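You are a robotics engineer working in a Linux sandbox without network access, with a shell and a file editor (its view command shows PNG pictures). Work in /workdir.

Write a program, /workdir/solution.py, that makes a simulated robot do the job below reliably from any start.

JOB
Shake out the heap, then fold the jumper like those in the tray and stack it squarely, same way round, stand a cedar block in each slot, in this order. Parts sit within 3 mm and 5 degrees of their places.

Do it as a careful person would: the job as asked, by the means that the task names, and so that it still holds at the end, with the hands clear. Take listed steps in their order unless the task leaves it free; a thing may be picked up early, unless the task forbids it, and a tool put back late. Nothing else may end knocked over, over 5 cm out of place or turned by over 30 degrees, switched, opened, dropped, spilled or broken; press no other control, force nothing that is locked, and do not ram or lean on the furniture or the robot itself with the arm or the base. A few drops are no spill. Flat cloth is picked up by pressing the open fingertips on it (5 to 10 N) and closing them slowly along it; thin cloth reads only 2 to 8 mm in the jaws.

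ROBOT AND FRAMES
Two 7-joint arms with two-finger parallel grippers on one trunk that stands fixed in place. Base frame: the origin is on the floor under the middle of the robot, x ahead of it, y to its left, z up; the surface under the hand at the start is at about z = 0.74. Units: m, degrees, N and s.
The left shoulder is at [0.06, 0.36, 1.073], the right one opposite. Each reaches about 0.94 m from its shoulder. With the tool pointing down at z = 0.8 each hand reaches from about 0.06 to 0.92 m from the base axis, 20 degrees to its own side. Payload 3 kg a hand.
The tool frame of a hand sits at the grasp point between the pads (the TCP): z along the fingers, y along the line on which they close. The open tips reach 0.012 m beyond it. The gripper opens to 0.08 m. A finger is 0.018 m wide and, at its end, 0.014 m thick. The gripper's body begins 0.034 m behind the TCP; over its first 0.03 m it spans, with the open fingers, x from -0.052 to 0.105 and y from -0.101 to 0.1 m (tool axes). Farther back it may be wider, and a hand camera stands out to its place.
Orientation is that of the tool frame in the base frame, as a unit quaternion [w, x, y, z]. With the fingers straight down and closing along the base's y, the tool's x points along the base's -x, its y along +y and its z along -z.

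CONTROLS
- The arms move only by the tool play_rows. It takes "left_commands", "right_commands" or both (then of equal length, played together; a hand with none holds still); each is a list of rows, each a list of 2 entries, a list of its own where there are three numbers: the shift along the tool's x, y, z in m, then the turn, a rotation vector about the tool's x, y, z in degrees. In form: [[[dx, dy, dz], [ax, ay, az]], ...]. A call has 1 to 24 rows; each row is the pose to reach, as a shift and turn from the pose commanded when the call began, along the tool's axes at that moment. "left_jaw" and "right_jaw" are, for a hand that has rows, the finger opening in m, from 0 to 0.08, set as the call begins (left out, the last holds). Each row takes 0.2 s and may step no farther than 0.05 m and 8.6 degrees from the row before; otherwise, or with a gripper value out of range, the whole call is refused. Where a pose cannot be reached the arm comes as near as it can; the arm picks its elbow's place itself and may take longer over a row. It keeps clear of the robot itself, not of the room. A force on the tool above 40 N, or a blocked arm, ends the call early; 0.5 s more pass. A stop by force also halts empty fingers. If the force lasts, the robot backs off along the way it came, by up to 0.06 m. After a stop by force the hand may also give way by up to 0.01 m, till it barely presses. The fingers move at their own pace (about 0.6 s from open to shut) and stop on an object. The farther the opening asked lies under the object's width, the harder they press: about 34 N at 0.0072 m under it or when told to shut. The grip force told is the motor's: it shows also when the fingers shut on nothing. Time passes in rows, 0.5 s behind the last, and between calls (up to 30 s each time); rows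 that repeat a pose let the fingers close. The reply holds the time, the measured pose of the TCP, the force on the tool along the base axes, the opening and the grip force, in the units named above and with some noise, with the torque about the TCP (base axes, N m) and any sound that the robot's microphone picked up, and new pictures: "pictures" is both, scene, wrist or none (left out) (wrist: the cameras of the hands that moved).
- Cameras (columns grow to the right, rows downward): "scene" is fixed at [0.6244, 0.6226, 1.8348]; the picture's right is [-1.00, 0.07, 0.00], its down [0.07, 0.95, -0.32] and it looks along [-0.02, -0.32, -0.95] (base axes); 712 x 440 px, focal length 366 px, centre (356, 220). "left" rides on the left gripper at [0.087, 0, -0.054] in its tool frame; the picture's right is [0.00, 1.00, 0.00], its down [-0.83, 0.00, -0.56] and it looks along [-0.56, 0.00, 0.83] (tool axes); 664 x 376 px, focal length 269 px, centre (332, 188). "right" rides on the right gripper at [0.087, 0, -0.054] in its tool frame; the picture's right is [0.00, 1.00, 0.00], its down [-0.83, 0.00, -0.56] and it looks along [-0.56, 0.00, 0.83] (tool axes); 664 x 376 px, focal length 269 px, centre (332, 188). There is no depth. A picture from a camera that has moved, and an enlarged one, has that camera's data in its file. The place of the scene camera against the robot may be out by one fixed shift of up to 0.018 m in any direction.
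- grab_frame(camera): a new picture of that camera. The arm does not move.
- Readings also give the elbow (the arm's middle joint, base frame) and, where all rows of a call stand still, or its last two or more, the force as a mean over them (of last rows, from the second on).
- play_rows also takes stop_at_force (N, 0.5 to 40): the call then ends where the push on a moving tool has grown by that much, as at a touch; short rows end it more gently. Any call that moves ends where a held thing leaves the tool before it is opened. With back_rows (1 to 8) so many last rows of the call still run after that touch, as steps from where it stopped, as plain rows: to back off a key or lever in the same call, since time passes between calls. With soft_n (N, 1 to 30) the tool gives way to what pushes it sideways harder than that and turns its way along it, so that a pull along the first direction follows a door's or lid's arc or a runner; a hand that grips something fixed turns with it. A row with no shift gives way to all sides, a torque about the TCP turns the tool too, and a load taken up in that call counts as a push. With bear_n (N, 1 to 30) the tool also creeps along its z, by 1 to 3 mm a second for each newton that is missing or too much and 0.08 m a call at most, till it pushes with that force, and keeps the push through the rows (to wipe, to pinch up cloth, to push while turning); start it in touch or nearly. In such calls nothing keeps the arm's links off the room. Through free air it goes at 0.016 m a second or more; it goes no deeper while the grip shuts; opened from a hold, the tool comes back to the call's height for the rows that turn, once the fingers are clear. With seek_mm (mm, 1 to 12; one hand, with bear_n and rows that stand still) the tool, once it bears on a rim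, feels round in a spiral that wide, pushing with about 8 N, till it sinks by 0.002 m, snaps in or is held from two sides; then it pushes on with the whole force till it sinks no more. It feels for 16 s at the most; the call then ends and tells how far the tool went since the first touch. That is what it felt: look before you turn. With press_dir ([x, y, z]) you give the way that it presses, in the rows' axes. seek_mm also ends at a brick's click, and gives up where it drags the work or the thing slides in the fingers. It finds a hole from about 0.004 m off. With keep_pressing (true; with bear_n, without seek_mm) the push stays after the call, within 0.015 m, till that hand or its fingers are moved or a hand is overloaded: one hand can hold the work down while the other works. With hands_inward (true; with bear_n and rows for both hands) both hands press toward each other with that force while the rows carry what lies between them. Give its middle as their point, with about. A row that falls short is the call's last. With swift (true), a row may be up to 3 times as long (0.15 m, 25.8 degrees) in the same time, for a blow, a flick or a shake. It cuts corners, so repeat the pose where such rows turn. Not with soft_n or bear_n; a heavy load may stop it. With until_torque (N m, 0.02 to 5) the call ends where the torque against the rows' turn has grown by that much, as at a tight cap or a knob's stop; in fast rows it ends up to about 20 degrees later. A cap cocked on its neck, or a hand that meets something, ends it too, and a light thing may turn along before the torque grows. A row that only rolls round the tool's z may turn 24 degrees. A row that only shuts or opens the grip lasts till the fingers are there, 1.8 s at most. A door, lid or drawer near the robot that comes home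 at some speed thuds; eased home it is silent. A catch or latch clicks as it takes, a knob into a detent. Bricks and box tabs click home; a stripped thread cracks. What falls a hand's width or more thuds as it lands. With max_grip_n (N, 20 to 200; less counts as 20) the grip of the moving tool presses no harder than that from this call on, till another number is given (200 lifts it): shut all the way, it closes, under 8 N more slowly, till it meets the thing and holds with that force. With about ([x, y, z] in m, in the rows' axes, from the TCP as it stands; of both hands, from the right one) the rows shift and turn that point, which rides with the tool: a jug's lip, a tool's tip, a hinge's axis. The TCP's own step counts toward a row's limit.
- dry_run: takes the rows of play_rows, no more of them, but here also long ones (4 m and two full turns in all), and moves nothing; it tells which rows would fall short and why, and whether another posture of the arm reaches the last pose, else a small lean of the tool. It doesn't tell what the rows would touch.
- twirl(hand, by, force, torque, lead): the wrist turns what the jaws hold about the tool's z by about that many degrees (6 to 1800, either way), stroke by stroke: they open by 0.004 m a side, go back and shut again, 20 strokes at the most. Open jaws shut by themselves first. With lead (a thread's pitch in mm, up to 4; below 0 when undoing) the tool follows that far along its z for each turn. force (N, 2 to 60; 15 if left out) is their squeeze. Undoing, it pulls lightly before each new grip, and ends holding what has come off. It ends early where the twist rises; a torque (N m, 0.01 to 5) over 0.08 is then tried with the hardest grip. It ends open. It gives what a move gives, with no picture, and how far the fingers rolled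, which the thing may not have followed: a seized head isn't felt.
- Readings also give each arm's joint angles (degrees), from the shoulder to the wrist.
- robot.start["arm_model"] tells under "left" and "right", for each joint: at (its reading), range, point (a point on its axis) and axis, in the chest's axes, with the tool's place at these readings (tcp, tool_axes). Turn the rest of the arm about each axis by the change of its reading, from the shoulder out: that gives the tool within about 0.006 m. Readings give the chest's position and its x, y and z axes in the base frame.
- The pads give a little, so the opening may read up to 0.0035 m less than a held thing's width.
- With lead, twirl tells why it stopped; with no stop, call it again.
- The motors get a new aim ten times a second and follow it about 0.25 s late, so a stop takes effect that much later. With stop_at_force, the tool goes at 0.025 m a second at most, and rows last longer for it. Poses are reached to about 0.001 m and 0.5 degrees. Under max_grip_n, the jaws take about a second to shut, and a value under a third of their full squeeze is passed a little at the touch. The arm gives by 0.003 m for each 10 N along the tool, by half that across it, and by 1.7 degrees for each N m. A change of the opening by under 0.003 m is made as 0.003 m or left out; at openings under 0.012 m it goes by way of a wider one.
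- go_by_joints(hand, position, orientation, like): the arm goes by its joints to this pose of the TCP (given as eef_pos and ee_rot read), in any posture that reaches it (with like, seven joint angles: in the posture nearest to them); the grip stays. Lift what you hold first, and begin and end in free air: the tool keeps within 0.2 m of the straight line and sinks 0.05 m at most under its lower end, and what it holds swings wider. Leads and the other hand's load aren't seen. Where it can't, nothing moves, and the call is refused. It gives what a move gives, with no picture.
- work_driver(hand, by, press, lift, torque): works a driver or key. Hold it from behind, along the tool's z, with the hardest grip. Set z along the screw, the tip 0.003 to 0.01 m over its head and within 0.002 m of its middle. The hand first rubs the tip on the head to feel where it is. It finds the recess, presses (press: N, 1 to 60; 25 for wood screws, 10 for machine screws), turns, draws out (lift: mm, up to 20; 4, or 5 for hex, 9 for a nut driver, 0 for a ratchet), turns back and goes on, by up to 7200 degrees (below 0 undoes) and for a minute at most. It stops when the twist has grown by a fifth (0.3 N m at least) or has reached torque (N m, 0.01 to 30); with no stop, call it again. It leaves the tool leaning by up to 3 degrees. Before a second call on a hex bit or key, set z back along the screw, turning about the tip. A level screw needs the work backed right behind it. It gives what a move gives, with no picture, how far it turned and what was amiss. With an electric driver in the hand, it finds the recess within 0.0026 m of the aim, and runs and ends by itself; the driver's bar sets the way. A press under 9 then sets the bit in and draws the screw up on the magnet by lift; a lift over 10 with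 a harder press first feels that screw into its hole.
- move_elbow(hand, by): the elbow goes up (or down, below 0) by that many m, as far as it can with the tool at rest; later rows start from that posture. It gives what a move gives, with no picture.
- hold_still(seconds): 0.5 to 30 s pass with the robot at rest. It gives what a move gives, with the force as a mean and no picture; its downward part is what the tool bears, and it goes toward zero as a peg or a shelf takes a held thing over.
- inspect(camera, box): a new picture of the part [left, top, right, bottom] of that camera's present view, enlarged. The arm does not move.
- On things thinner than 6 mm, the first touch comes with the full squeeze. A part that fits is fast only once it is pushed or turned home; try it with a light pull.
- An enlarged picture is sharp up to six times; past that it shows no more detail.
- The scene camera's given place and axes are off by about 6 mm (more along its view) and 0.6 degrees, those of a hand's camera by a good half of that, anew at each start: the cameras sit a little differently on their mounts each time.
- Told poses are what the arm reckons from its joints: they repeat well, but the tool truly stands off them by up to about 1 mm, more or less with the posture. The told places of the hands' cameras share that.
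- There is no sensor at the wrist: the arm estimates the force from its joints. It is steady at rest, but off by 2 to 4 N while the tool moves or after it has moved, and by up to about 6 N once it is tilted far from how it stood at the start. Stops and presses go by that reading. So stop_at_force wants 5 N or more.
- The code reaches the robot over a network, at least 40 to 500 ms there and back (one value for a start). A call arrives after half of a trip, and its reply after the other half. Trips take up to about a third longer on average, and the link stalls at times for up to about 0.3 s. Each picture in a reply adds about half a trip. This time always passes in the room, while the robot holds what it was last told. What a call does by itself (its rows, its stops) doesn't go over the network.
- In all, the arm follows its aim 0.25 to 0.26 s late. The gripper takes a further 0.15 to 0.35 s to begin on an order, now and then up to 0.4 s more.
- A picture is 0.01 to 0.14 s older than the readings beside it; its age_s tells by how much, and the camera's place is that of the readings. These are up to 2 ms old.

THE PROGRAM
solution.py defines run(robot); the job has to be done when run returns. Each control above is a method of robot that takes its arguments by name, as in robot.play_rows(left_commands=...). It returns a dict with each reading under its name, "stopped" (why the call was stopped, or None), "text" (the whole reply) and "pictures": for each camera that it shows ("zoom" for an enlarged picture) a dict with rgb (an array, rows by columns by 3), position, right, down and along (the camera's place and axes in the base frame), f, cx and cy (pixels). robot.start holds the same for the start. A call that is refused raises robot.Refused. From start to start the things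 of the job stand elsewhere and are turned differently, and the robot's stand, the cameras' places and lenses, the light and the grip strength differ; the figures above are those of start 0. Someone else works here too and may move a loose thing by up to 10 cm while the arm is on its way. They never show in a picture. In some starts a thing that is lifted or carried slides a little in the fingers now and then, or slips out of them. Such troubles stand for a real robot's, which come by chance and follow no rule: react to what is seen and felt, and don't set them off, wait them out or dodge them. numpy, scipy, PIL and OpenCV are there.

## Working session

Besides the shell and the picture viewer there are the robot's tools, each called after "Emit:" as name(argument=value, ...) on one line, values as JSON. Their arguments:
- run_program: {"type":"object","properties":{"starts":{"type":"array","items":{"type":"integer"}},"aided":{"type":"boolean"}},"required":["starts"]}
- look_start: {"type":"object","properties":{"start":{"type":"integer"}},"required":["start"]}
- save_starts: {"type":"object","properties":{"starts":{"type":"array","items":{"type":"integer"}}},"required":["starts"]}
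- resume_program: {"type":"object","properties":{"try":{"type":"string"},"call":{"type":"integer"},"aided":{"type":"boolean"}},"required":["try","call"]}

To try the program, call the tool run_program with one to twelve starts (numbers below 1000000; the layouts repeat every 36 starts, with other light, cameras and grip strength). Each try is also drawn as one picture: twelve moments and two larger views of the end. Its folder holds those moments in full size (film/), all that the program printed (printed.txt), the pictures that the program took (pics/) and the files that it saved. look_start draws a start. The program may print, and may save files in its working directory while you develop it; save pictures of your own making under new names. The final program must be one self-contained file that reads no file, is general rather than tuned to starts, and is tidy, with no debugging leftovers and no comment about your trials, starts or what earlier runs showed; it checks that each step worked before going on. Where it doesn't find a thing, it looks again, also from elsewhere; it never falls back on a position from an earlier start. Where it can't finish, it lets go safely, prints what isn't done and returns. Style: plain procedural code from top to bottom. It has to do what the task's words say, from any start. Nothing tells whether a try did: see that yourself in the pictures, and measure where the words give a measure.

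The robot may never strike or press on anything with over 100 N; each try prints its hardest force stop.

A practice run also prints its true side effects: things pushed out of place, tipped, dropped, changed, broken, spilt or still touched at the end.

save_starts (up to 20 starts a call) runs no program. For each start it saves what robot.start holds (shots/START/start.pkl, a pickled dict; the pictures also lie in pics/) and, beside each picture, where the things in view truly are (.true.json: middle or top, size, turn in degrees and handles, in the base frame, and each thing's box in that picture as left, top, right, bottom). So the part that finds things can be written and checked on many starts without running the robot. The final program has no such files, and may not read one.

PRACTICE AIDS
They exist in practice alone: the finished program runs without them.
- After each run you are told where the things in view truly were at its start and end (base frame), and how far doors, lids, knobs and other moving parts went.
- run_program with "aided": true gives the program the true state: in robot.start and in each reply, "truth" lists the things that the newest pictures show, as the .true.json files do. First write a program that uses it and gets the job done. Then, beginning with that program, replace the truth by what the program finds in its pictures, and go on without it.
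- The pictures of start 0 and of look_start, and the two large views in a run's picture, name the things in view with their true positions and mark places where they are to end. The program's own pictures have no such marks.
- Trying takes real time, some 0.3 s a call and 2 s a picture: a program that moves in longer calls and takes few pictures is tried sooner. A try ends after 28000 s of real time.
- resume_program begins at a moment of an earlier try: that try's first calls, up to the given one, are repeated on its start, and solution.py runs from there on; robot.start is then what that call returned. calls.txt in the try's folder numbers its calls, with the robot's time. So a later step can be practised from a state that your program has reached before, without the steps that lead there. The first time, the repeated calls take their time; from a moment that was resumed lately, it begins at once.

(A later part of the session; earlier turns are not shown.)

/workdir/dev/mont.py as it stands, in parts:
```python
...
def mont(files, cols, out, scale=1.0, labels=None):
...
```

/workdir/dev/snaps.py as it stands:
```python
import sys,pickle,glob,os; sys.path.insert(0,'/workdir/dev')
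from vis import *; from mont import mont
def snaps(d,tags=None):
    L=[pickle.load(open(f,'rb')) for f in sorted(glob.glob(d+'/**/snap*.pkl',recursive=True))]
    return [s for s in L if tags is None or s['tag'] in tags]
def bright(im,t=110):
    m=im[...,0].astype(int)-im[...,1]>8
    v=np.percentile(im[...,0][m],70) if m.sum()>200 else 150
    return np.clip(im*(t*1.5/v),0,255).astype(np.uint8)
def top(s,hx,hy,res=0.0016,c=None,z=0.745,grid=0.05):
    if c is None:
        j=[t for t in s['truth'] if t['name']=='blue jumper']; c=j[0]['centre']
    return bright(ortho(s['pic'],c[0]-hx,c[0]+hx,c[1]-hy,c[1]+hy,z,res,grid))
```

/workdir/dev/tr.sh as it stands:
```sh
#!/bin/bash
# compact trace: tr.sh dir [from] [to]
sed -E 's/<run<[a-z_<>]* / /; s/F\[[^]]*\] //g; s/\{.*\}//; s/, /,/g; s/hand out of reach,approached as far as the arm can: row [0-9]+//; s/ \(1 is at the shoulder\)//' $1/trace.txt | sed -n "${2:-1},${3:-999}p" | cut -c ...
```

```bash
cd /workdir && rm tmp/snap*.pkl; cat dev/vis.py | head -40; for d in runs/005* runs/006* runs/007* runs/008*; do echo $d $(ls $d | grep snap | sed 's/snap[0-9]*_//; s/.pkl//' | grep -v -e shut -e laid | tr '\n' ' '); done
```

```text
import json,cv2,numpy as np,glob,os
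def load(f):
    c={k:(np.array(v) if isinstance(v,list) else v) for k,v in json.load(open(f[:-4]+'.json')).items()}
    c['rgb']=cv2.imread(f)[:,:,::-1].copy(); return c
def proj(c,P):
    d=np.asarray(P,float)-c['position']; z=d@c['along']
    return np.stack([c['cx']+c['f']*(d@c['right'])/z,c['cy']+c['f']*(d@c['down'])/z],-1)
def ortho(c,x0,x1,y0,y1,z=0.74,res=0.002,grid=0.1):
    xs=np.arange(x1,x0,-res); ys=np.arange(y1,y0,-res)
    X,Y=np.meshgrid(xs,ys,indexing='ij'); P=np.stack([X,Y,np.full_like(X,z)],-1)
    uv=proj(c,P).astype(np.float32)-0.5
    uv[((P-c['position'])@c['along'])<0.01]=-10
    im=cv2.remap(c['rgb'],uv[...,0],uv[...,1],cv2.INTER_LINEAR)[:,:,::-1].copy()
    if grid:
        for x in np.arange(np.ceil(x0/grid)*grid,x1,grid):
            r=int((x1-x)/res); cv2.putText(im,'%.2f'%x,(0,r),0,0.35,(0,255,255),1)
            for y in np.arange(np.ceil(y0/grid)*grid,y1,grid):
                k=int((y1-y)/res); cv2.drawMarker(im,(k,r),(0,255,255),cv2.MARKER_CROSS,4,1)
        for y in np.arange(np.ceil(y0/grid)*grid,y1,grid): cv2.putText(im,'%.2f'%y,(int((y1-y)/res)-12,im.shape[0]-3),0,0.35,(0,255,255),1)
    return im
runs/005_start2
runs/005_start3
runs/005_start7
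runs/005_start8
runs/006_start10 drape A F collar sleeve sleeve flap flap flap flap pack hang end
runs/006_start14 drape A F collar flap flap sleeve flap flap sleeve pack hang end
runs/006_start2 drape A F collar sleeve sleeve flap flap flap flap pack hang end
runs/006_start20 drape A F collar sleeve flap sleeve flap pack hang end
runs/006_start27 drape A F collar F2 sleeve sleeve flap flap flap
runs/006_start3 drape A F collar
runs/006_start31 drape A F collar flap flap sleeve flap flap sleeve pack hang end
runs/006_start35 drape A F collar F2 sleeve flap sleeve flap pack hang end
runs/006_start4 cal cal cal cal cal cal cal cal cal pre held over placed pre held over placed pre held over placed pre held over placed
runs/006_start6 drape A F collar
runs/006_start8 drape A F collar
runs/006_start9 cal cal cal cal cal cal cal cal cal pre held over placed pre held over placed pre held over placed
runs/007_start18 rim
runs/007_start30 up
runs/007_start8
runs/007_start9
runs/008_start12
runs/008_start13
runs/008_start15
runs/008_start2
runs/008_start34
runs/008_start4
```

View /workdir/start0/pics/000_scene.png

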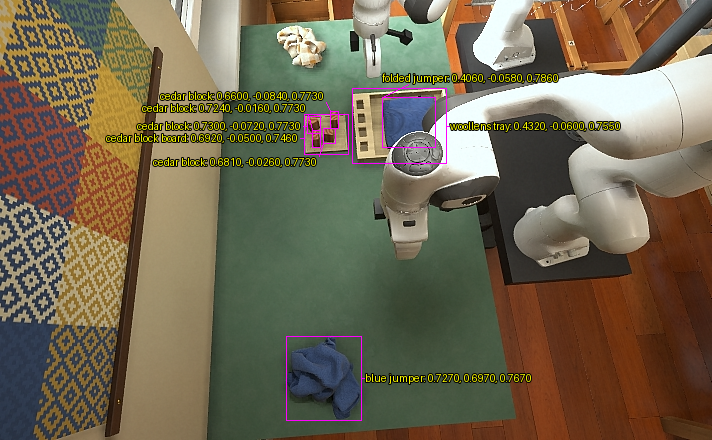

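```bash
cd /workdir && cat > tmp/v8.py <<'E'
import sys; sys.path.insert(0,'/workdir/dev')
from snaps import *
ims=[];lab=[]
for st in (2,14,10,31):
    L=snaps(f'runs/006_start{st}',['A','F','sleeve','flap','pack','end'])
    for s in L:
        try: ims.append(top(s,0.25,0.25,0.0026,grid=0)); lab.append(f"{st} {s['tag']}")
        except Exception as e: ims.append(np.zeros((10,10,3),np.uint8)); lab.append('x')
mont(ims,10,'view/a.png',1,lab)
E
python3 tmp/v8.py
```

```text
(no output)
```

View /workdir/view/a.png

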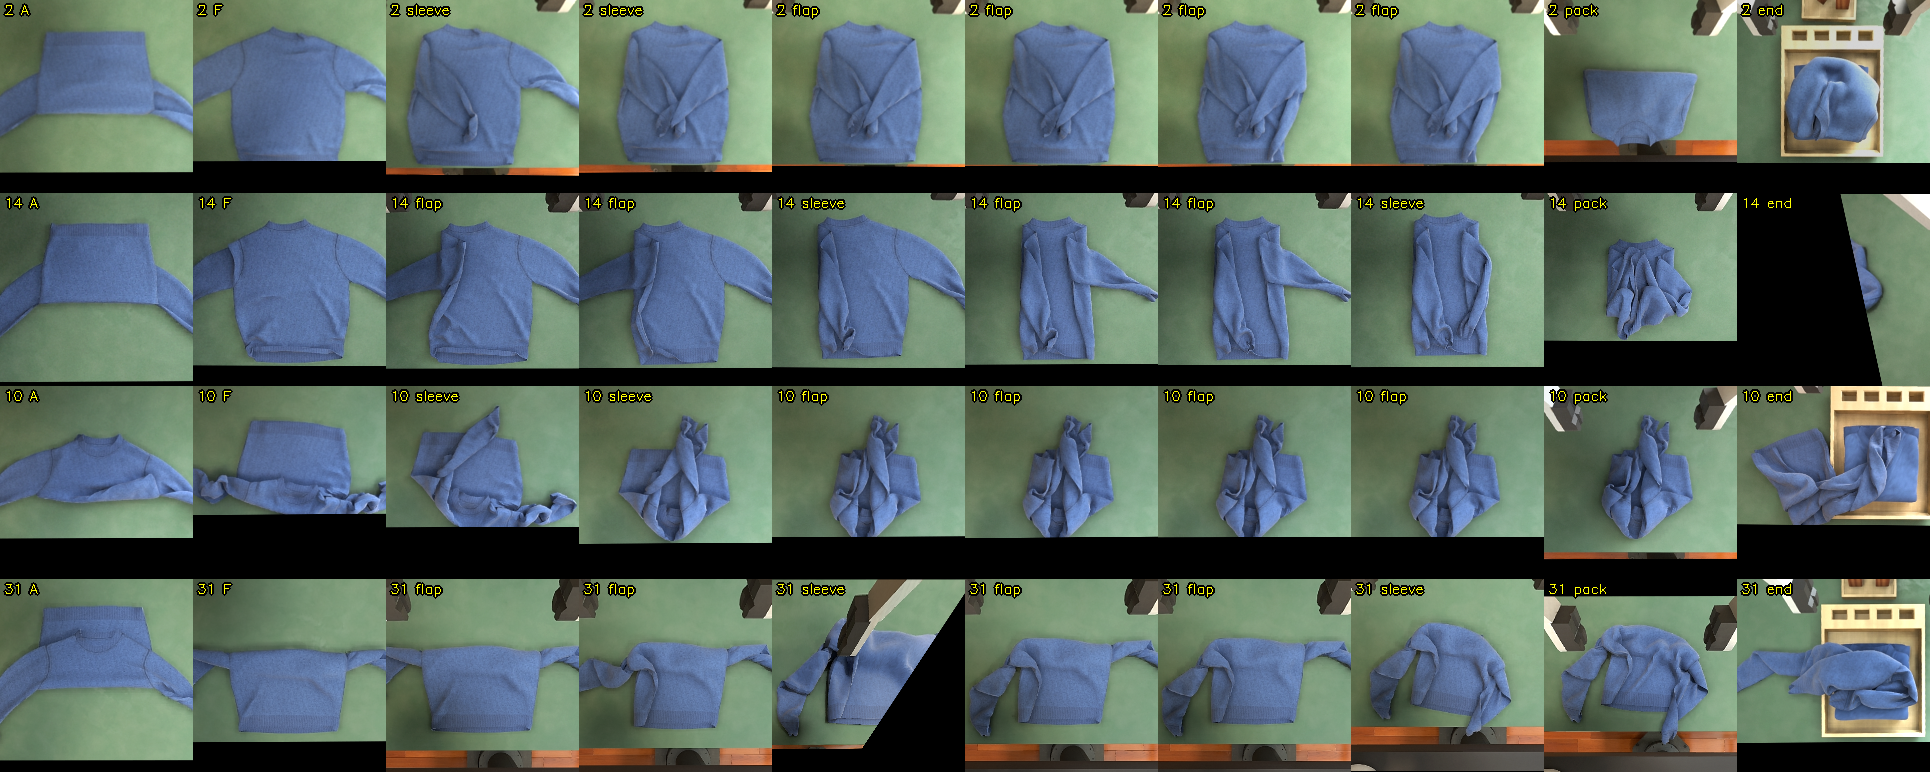

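```bash
cd /workdir && grep -E 'bear|shut' runs/006_start14/log.txt | cut -c1-200 | head -24; head -12 runs/006_start14/calls.txt | cut -c1-200; cat runs/006_start14/printed.txt | head; cat tmp/c2.py | head -40
```

```text
   4.6 bear None l:[0.6461, 0.388, 0.754] F[-1.5, -0.2, 5.5] w0.0499 r:[0.5098, -0.3981, 1.0319] F[0.0, -0.5, -0.6] w0.0799
  10.7 shut None l:[0.6463, 0.3882, 0.7542] F[-0.8, -1.0, 5.7] w0.0045 r:[0.5098, -0.398, 1.0318] F[-0.3, -0.4, -1.3] w0.0799
  31.1 bear None l:[0.4996, 0.3907, 1.0823] F[-1.7, 0.1, -0.7] w0.0032 r:[0.4918, -0.1646, 0.7526] F[-2.6, -1.5, 9.1] w0.0601
  32.5 shut stopped in row 1 (right hand): the force on the tool passed its limit at 40 N (the readings are from after the stop); the commanded pose is now the measured one l:[0.4998, 0.3907, 1.0822] 
  57.1 bear None l:[0.7049, 0.156, 0.7547] F[-1.2, 2.0, 8.0] w0.0297 r:[0.7062, -0.0618, 0.7556] F[1.6, -1.5, 1.1] w0.0302
  59.6 shut None l:[0.705, 0.1558, 0.7548] F[-1.1, -0.8, 6.5] w0.0031 r:[0.7066, -0.0613, 0.755] F[0.0, 0.4, 7.0] w0.0034
  78.5 bear None l:[0.5273, 0.2081, 0.7546] F[-3.0, 1.7, 8.3] w0.0299 r:[0.3298, -0.5587, 1.1013] F[-0.3, -0.2, -1.1] w0.0304
  84.5 shut None l:[0.5278, 0.2079, 0.7547] F[-0.1, 0.1, 7.3] w0.0038 r:[0.3298, -0.5588, 1.1013] F[-0.1, -0.2, -1.0] w0.0304
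  97.6 bear None l:[0.2881, 0.1725, 0.7542] F[-1.1, 1.0, 7.4] w0.0301 r:[0.3299, -0.5587, 1.1013] F[0.7, -1.4, -1.2] w0.0304
  99.3 shut None l:[0.2881, 0.1717, 0.7541] F[-0.9, -1.2, 5.7] w0.0023 r:[0.3299, -0.5587, 1.1012] F[0.8, -1.4, -1.3] w0.0304
 116.6 bear None l:[0.436, 0.3209, 0.7549] F[-3.3, 1.1, 7.1] w0.0295 r:[0.3298, -0.5588, 1.1013] F[0.0, 0.4, -0.2] w0.0304
 122.7 shut None l:[0.4362, 0.3209, 0.7549] F[-1.0, -0.3, 7.3] w0.0045 r:[0.3298, -0.5588, 1.1012] F[0.3, 1.4, 0.2] w0.0304
 135.0 bear None l:[0.548, -0.0837, 0.7547] F[-2.5, 1.4, 7.5] w0.0299 r:[0.3298, -0.5586, 1.1013] F[0.7, 0.7, -0.9] w0.0304
 141.1 shut None l:[0.5483, -0.0842, 0.7548] F[-0.1, 1.9, 7.0] w0.0025 r:[0.3298, -0.5587, 1.1013] F[0.6, 0.8, -0.8] w0.0304
 153.2 bear None l:[0.3057, -0.0804, 0.7524] F[-1.4, 0.3, 9.6] w0.0301 r:[0.3298, -0.5587, 1.1013] F[-0.8, 0.3, 0.0] w0.0304
 155.1 shut None l:[0.3055, -0.0791, 0.7523] F[-2.2, 2.0, 6.2] w0.0 r:[0.3299, -0.5587, 1.1013] F[-0.7, 0.4, 0.5] w0.0304
 172.6 bear None l:[0.3302, 0.5595, 1.1016] F[-1.1, 1.0, -1.3] w0.0799 r:[0.4301, -0.2045, 0.7545] F[-0.2, -1.2, 5.2] w0.0302
 174.3 shut None l:[0.3302, 0.5596, 1.1016] F[-1.0, 1.0, -1.1] w0.0799 r:[0.43, -0.204, 0.7546] F[-0.7, 0.2, 7.2] w0.0023
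 192.6 bear None l:[0.2786, 0.044, 0.7597] F[-1.2, 0.8, 0.7] w0.04 r:[0.3312, -0.5615, 1.0977] F[-0.8, -0.1, 1.0] w0.0254
 195.3 shut None l:[0.2787, 0.0438, 0.7575] F[0.1, -0.1, 6.6] w0.002 r:[0.3312, -0.5615, 1.0977] F[-0.7, 0.0, 1.0] w0.0254
 215.6 bear None l:[0.3302, 0.5594, 1.1007] F[-2.3, -0.2, -0.6] w0.0797 r:[0.4203, 0.0388, 0.7683] F[-0.7, -1.9, 1.5] w0.0603
 219.7 shut None l:[0.3302, 0.5594, 1.1008] F[-2.2, 0.1, -0.6] w0.0797 r:[0.4229, 0.039, 0.7555] F[-0.2, -4.1, 9.1] w0.0
1 3.0 s play_rows
2 4.6 s play_rows
3 10.7 s play_rows
4 16.2 s play_rows
5 18.1 s play_rows
6 22.6 s play_rows
7 25.7 s play_rows
8 29.6 s play_rows
9 31.1 s play_rows
10 32.5 s play_rows
11 36.3 s play_rows
12 39.2 s play_rows
14 real 2157
import sys,time; sys.path.insert(0,'/workdir/dev')
from snaps import *
exec(''.join(open(f'/workdir/src/{f}.py').read()+'\n' for f in ('core','tray','survey','clothvision')))
TR={2:(.432,-.46),14:(.432,-.46),3:(.432,-.36),8:(.432,-.46),6:(.432,-.46),10:(.432,-.36),20:(.382,-.46),27:(.482,-.41),31:(.432,-.41),35:(.482,-.41)}
J=lambda s:[t for t in s['truth'] if t['name']=='blue jumper'][0]
for st in (1,17,0,13,22,21,9,28,11,18):
  out=[]
  for s in snaps(f'/workdir/runs/010_start{st}',('run',)):
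    STATE['tray']=STATE['home']=s['tray']; j=J(s); t0=time.time()
    e,d=cloth_tip(cloth_map(s['pic'],j['centre'],(0.2,0.2)),np.array([0,-1.])); out.append((np.round(1000*(e-j['own_corners'][0][:2])),round(bearing(d)),round(time.time()-t0,2)))
  print('heap',st,out)
for st in TR:
  STATE['tray']=STATE['home']=np.r_[TR[st],0]; out=[]
  for s in snaps(f'/workdir/runs/006_start{st}',('drape','F','collar')):
    try:
      j=J(s); C=np.array(j['own_corners'])[:2,:2]; cl=cloth_map(s['pic'],j['centre'])
      if s['tag']=='drape': e,d=cloth_tip(cl,np.array([0,-1.])); out.append('drape %d'%(1000*np.linalg.norm(C-e,axis=1).min()))
      if s['tag']=='F':
        n=np.array(j['neck'][:2]); g=np.r_[n,180 if n[0]>j['centre'][0] else 0]
        place,err=fit_body(cl,g); out.append('F %s share %.2f'%(np.round(own(place,n)*1000),(abs(err)<0.008).mean())); 
        if st in(2,14,8,3,6): out.append(str(np.round(err.reshape(6,12)[:,[0,11]]*1000).astype(int).tolist()))
        out.append(str([int(1000*np.linalg.norm(C-cloth_tip(cl,np.array([0,k]))[0],axis=1).min()) for k in (1,-1.)]))
      if s['tag']=='collar': out.append('seam %.3f'%front_seam(s['pic'],place))
    except Exception as e: out.append(str(e)[:30])
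  print(st,*out)
```

```bash
cd /workdir && cat > tmp/v8.py <<'E'
import sys; sys.path.insert(0,'/workdir/dev')
from snaps import *
L=snaps('runs/006_start14')
for s in L:
    if s['tag'] in ('F','pack'): print([t for t in s['truth'] if 'jumper' in t['name']])
L=snaps('runs/010_start17')
ims=[]
for s in L[:8]:
    print(s['tag'])
s=[s for s in L if s['tag']=='check_tray'][0]
ims.append(top(s,0.17,0.17,0.0006,c=s['tray'][:2],z=0.797,grid=0))
s=[s for s in L if s['tag']=='run'][1]
ims.append(top(s,0.17,0.17,0.0006,grid=0))
s=snaps('runs/006_start14',['sleeve'])[1]
ims.append(top(s,0.2,0.17,0.0007,grid=0))
mont(ims,3,'view/a.png',1)
E
python3 tmp/v8.py
```

```text
[{'name': 'blue jumper', 'centre': [0.449, 0.061, 0.744], 'corners': [[0.267, 0.15, 0.742], [0.371, -0.274, 0.745], [0.639, 0.026, 0.742], [0.415, 0.396, 0.746]], 'top_z': 0.762, 'own_corners': [[0.37, -0.272, 0.749], [0.361, 0.381, 0.743], [0.568, 0.222, 0.759], [0.59, -0.091, 0.741]], 'lies_open': 0.93, 'neck': [0.625, 0.072, 0.742]}, {'name': 'folded jumper', 'centre': [0.406, -0.458, 0.786], 'size': [0.184, 0.183, 0.026], 'yaw': -89.0, 'tilt': 0, 'foot_top_z': [0.774, 0.799]}, {'name': 'folded jumper', 'centre': [0.403, -0.459, 0.761], 'size': [0.184, 0.183, 0.026], 'yaw': -91.0, 'tilt': 0, 'foot_top_z': [0.747, 0.775]}]
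[{'name': 'blue jumper', 'centre': [0.505, 0.055, 0.756], 'corners': [[0.396, 0.109, 0.768], [0.465, -0.059, 0.758], [0.641, 0.017, 0.741], [0.618, 0.139, 0.747]], 'top_z': 0.8, 'own_corners': [[0.487, 0.059, 0.745], [0.615, 0.088, 0.754], [0.575, 0.124, 0.761], [0.581, 0.002, 0.762]], 'lies_open': 0.28, 'neck': [0.629, 0.064, 0.742]}, {'name': 'folded jumper', 'centre': [0.406, -0.458, 0.786], 'size': [0.184, 0.183, 0.026], 'yaw': -89.0, 'tilt': 0, 'foot_top_z': [0.774, 0.799]}, {'name': 'folded jumper', 'centre': [0.403, -0.459, 0.761], 'size': [0.184, 0.183, 0.026], 'yaw': -91.0, 'tilt': 0, 'foot_top_z': [0.747, 0.775]}]
find_tray
find_tray
find_tray
find_tray
run
run
check_tray
empty_slots
```

View /workdir/view/a.png

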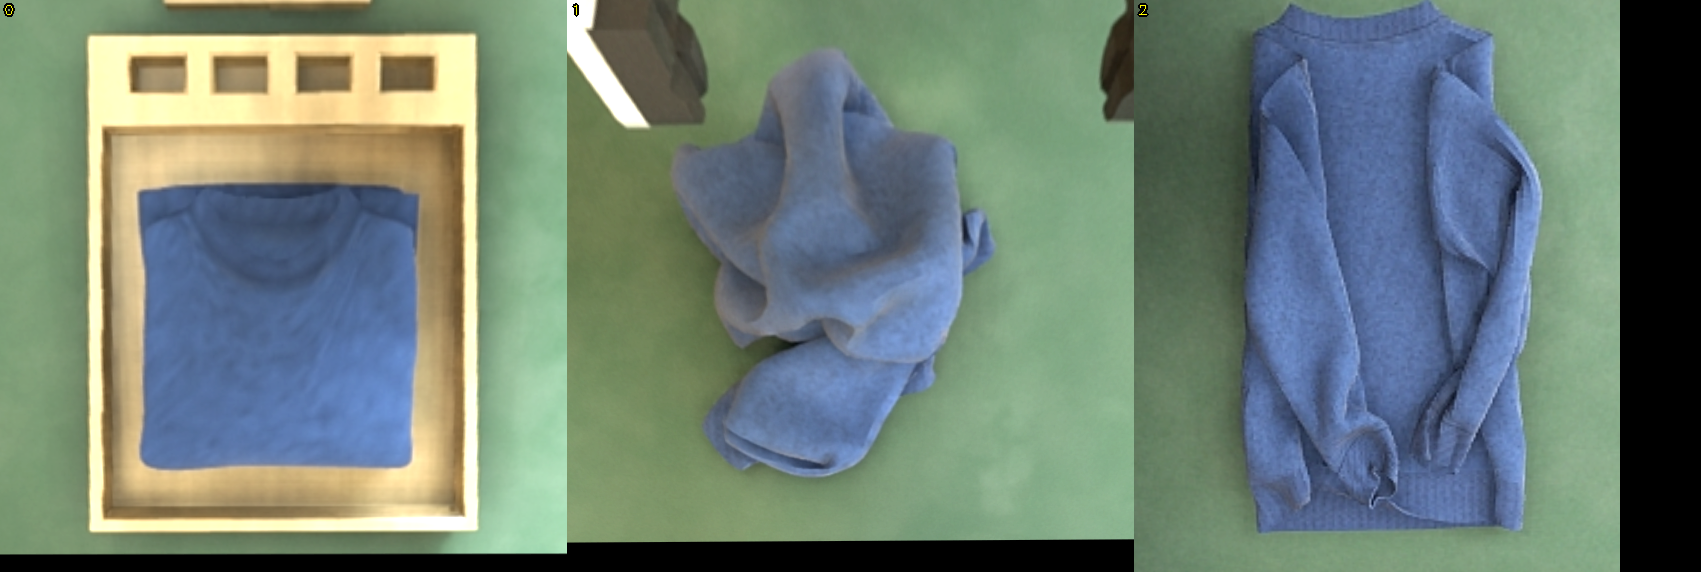

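```bash
cd /workdir && cat dev/exp5.py | cut -c1-260; grep -h travel runs/010_start17/trace.txt | cut -c1-40 | head -5; awk '{print $2}' runs/010_start17/calls.txt | head -30 | tr '\n' ' '; grep -n go_by runs/010_start17/calls.txt | head -5; dev/tr.sh runs/009_start34 1 60 230 | tail -32
```

```text
TRAY=__TRAYS__
def run(robot):
    STATE.update(robot=robot,reply=robot.start,yaw={'left':0.0,'right':0.0}); s=which(robot); t0=time.time()
    x0,y0=TRAY[s]; yc=float(np.clip(0,y0+0.44,y0+0.52)); STATE['middle']=yc; xa=max(0.52-0.4*max(yc-0.18,0),x0+0.02)
    Z=TOUCH+0.012+(0.075 if y0+0.6<yc+0.12 else 0)
    def pair(x,z,w,lean,y=yc): return {h:make_pose((x,y+SIDE[h]*w),z,-90*SIDE[h],(0,-SIDE[h]*lean)) for h in HANDS}
    def seq(*L): return {h:[l[h] for l in L] for h in HANDS}
    for w,lean in ((0.075,12),(0.068,15),(0.068,10)):
        try:
            log('try',w,lean)
            move({h:at_height(pose_of(h),1.0) for h in HANDS},jaw={h:0.03 for h in HANDS})
            for h in HANDS: travel(h,rest_pose(h))
            for h in HANDS: travel(h,pair(xa-0.107,0.9,w+0.05,lean)[h])
            move(seq(pair(xa-0.107,Z+0.04,w,lean),pair(xa-0.107,Z,w,lean)))
            a=pair(xa-0.107,Z,w,lean); b=pair(xa+0.19,Z+0.02,w,lean)
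            move({h:arc(a[h],b[h],0.12) for h in HANDS})
            move(seq(pair(xa+0.045,0.85,w,lean),pair(xa+0.045,Z+0.01,w,lean)))
            yt=max(y0,-0.46)
            move(seq(pair(xa+0.12,1.01,w,lean),pair(x0+0.06,1.01,w,lean,yt)))
            move(seq(pair(x0+0.05,0.98,w,lean,yt),pair(x0-0.11,0.84,w,lean,yt)))
            move(seq(pair(x0-0.11,0.95,w+0.03,lean,yt)))
        except Trouble as e: log('trouble',e)
1.7 3.4 6.5 11.9 14.5 16.6 19.8 23.5 26.0 28.5 31.5 33.4 38.4 40.0 41.7 43.3 44.7 46.8 48.2 50.4 52.1 53.9 55.9 60.1 61.6 63.3 64.7 66.2 70.9 72.3 7:7 19.8 s go_by_joints
9:9 26.0 s go_by_joints
  2    4.9 run<<module><_run_code n0  | l [0.401,0.779,1.1,0,0,0] w0.0295 q[-46,-2,-5,117,0,65,-51]  
  3    7.3 run<<module><_run_code n0  | r [0.4,-0.221,1.1,0,0,0] w0.0301 q[22,-34,0,147,0,67,22]  
  4   10.7 run<<module><_run_code n0  | l [0.374,0.405,0.9,-90,0,-12] w0.0295 q[7,-21,-22,169,7,33,-109]  
  5   13.2 run<<module><_run_code n0  | r [0.373,0.155,0.9,90,0,12] w0.0301 q[45,20,13,124,4,27,-36]  
  6   15.0 move n4  | l [0.374,0.355,0.763,-90,0,-12] w0.0295 q[27,16,-18,159,78,17,-158] | r [0.373,0.204,0.764,90,0,12] w0.0301 q[50,42,10,111,-1,17,-32]  
  7   17.9 move n10  | l [0.67,0.355,0.784,-90,0,-12] w0.0295 q[17,39,-19,110,40,39,-120] | r [0.67,0.204,0.783,90,7,18] w0.0301 q[36,70,11,56,0,38,-52]  
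  8   20.1 move n6  | l [0.525,0.355,0.774,-90,0,-12] w0.0295 q[19,25,-16,138,49,25,-132] | r [0.524,0.206,0.774,90,0,12] w0.0301 q[42,53,9,88,1,31,-44]  
  9   24.8 move n16  | l [0.493,-0.085,1.009,-90,0,-12] w0.0295 q[50,12,-7,114,14,46,-55] | r [0.494,-0.236,1.009,90,0,12] w0.0301 q[10,-13,2,143,17,48,-89]  
 10   27.6 move n6  | l [0.322,-0.086,0.84,-90,0,-12] w0.0295 q[60,17,1,140,23,14,-52] | r [0.322,-0.235,0.841,90,-12,7] w0.0301 q[20,-8,4,169,24,29,-88]  
 11   29.1 move n3  | l [0.322,-0.055,0.95,-90,0,-12] w0.0295 q[60,-2,-3,145,14,28,-44] | r [0.322,-0.264,0.95,90,-10,8] w0.0301 q[14,-34,0,170,14,53,-84]  
 12   30.3 move n2  | l [0.322,-0.055,1.0,-90,0,-12] w0.0295 q[59,-8,-2,143,11,36,-42] | r [0.322,-0.265,1.0,90,-10,8] w0.0301 q[14,-41,0,166,12,63,-82]  
 13   34.4 run<<module><_run_code n0  | l [0.4,0.78,1.1,0,0,0] w0.0295 q[-44,-2,-7,117,0,65,-51]  
 14   37.8 run<<module><_run_code n0  | r [0.4,-0.22,1.1,0,0,0] w0.0301 q[23,-34,0,147,0,67,23]  
 15   40.6 run<<module><_run_code n0  | l [0.373,0.398,0.9,-90,0,-15] w0.0295 q[12,-21,-26,169,9,34,-111]  
 16   43.1 run<<module><_run_code n0  | r [0.374,0.162,0.9,90,0,15] w0.0301 q[40,21,18,124,4,24,-37]  
 17   45.5 move n4  | l [0.372,0.348,0.764,-90,0,-15] w0.0295 q[33,16,-24,159,81,22,-160] | r [0.372,0.213,0.764,90,0,15] w0.0301 q[49,43,12,111,0,14,-33]  
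 18   48.5 move n10  | l [0.67,0.348,0.784,-90,0,-15] w0.0295 q[22,41,-24,109,48,43,-125] | r [0.67,0.211,0.784,90,7,22] w0.0301 q[34,70,13,56,1,35,-54]  
 19   50.6 move n6  | l [0.525,0.348,0.774,-90,0,-15] w0.0295 q[25,26,-22,137,57,30,-138] | r [0.525,0.212,0.773,90,0,15] w0.0301 q[39,53,13,88,0,28,-44]  
 20   54.6 move n16  | l [0.49,-0.093,1.008,-90,0,-15] w0.0295 q[58,12,-14,115,20,44,-59] | r [0.492,-0.228,1.011,90,0,15] w0.0301 q[8,-13,4,144,21,48,-91]  
 21   57.3 move n6  | l [0.323,-0.092,0.839,-90,0,-15] w0.0295 q[64,18,-2,139,36,12,-62] | r [0.322,-0.228,0.841,90,-13,9] w0.0301 q[16,-7,9,168,29,30,-92]  
 22   58.7 move n3  | l [0.323,-0.062,0.95,-90,0,-15] w0.0295 q[66,-2,-9,145,18,25,-48] | r [0.322,-0.258,0.95,90,-10,11] w0.0301 q[11,-34,4,170,20,54,-89]  
 23   59.9 move n2  | l [0.323,-0.061,1.001,-90,0,-15] w0.0295 q[65,-8,-8,143,13,33,-43] | r [0.321,-0.258,1.0,90,-10,11] w0.0301 q[10,-41,4,166,18,64,-86]  
 24   64.1 run<<module><_run_code n0  | l [0.4,0.78,1.1,0,0,0] w0.0295 q[-35,-3,-16,117,-1,65,-50]  
 25   67.7 run<<module><_run_code n0  | r [0.4,-0.22,1.1,0,0,0] w0.0301 q[23,-34,0,147,0,67,22]  
 26   70.1 run<<module><_run_code n0  | l [0.373,0.397,0.9,-90,0,-10] w0.0295 q[6,-21,-18,170,6,32,-106]  
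 27   72.6 run<<module><_run_code n0  | r [0.373,0.162,0.9,90,0,10] w0.0301 q[48,21,11,121,3,30,-35]  
 28   75.7 move n4  | l [0.374,0.348,0.764,-90,0,-10] w0.0295 q[-34,17,36,166,32,0,-121] | r [0.372,0.212,0.764,90,0,10] w0.0301 q[52,43,8,108,-1,20,-31]  
 29   78.7 move n10  | l [0.669,0.348,0.783,-90,0,-10] w0.0295 q[-24,40,23,112,-9,32,-88] | r [0.67,0.213,0.783,90,9,19] w0.0301 q[36,70,10,55,-1,36,-51]  
 30   80.8 move n6  | l [0.524,0.349,0.774,-90,0,-10] w0.0295 q[-30,26,26,142,-6,15,-91] | r [0.525,0.212,0.775,90,0,10] w0.0301 q[43,54,8,84,0,35,-42]  
 31   85.0 move n16  | l [0.493,-0.093,1.01,-90,0,-10] w0.0295 q[-3,20,51,112,-12,48,-37] | r [0.49,-0.229,1.008,90,0,10] w0.0301 q[17,-13,-2,144,13,47,-84]  
 32   87.3 move n6  | l [0.322,-0.091,0.84,-90,0,-10] w0.0295 q[16,23,38,138,-28,18,-13] | r [0.322,-0.227,0.84,90,-11,5] w0.0301 q[24,-8,2,169,20,28,-83]  
 33   89.5 move n3  | l [0.323,-0.061,0.95,-90,0,-10] w0.0295 q[-11,-3,68,142,15,31,-44] | r [0.323,-0.258,0.95,90,-9,6] w0.0301 q[18,-34,0,170,11,52,-80]  
```

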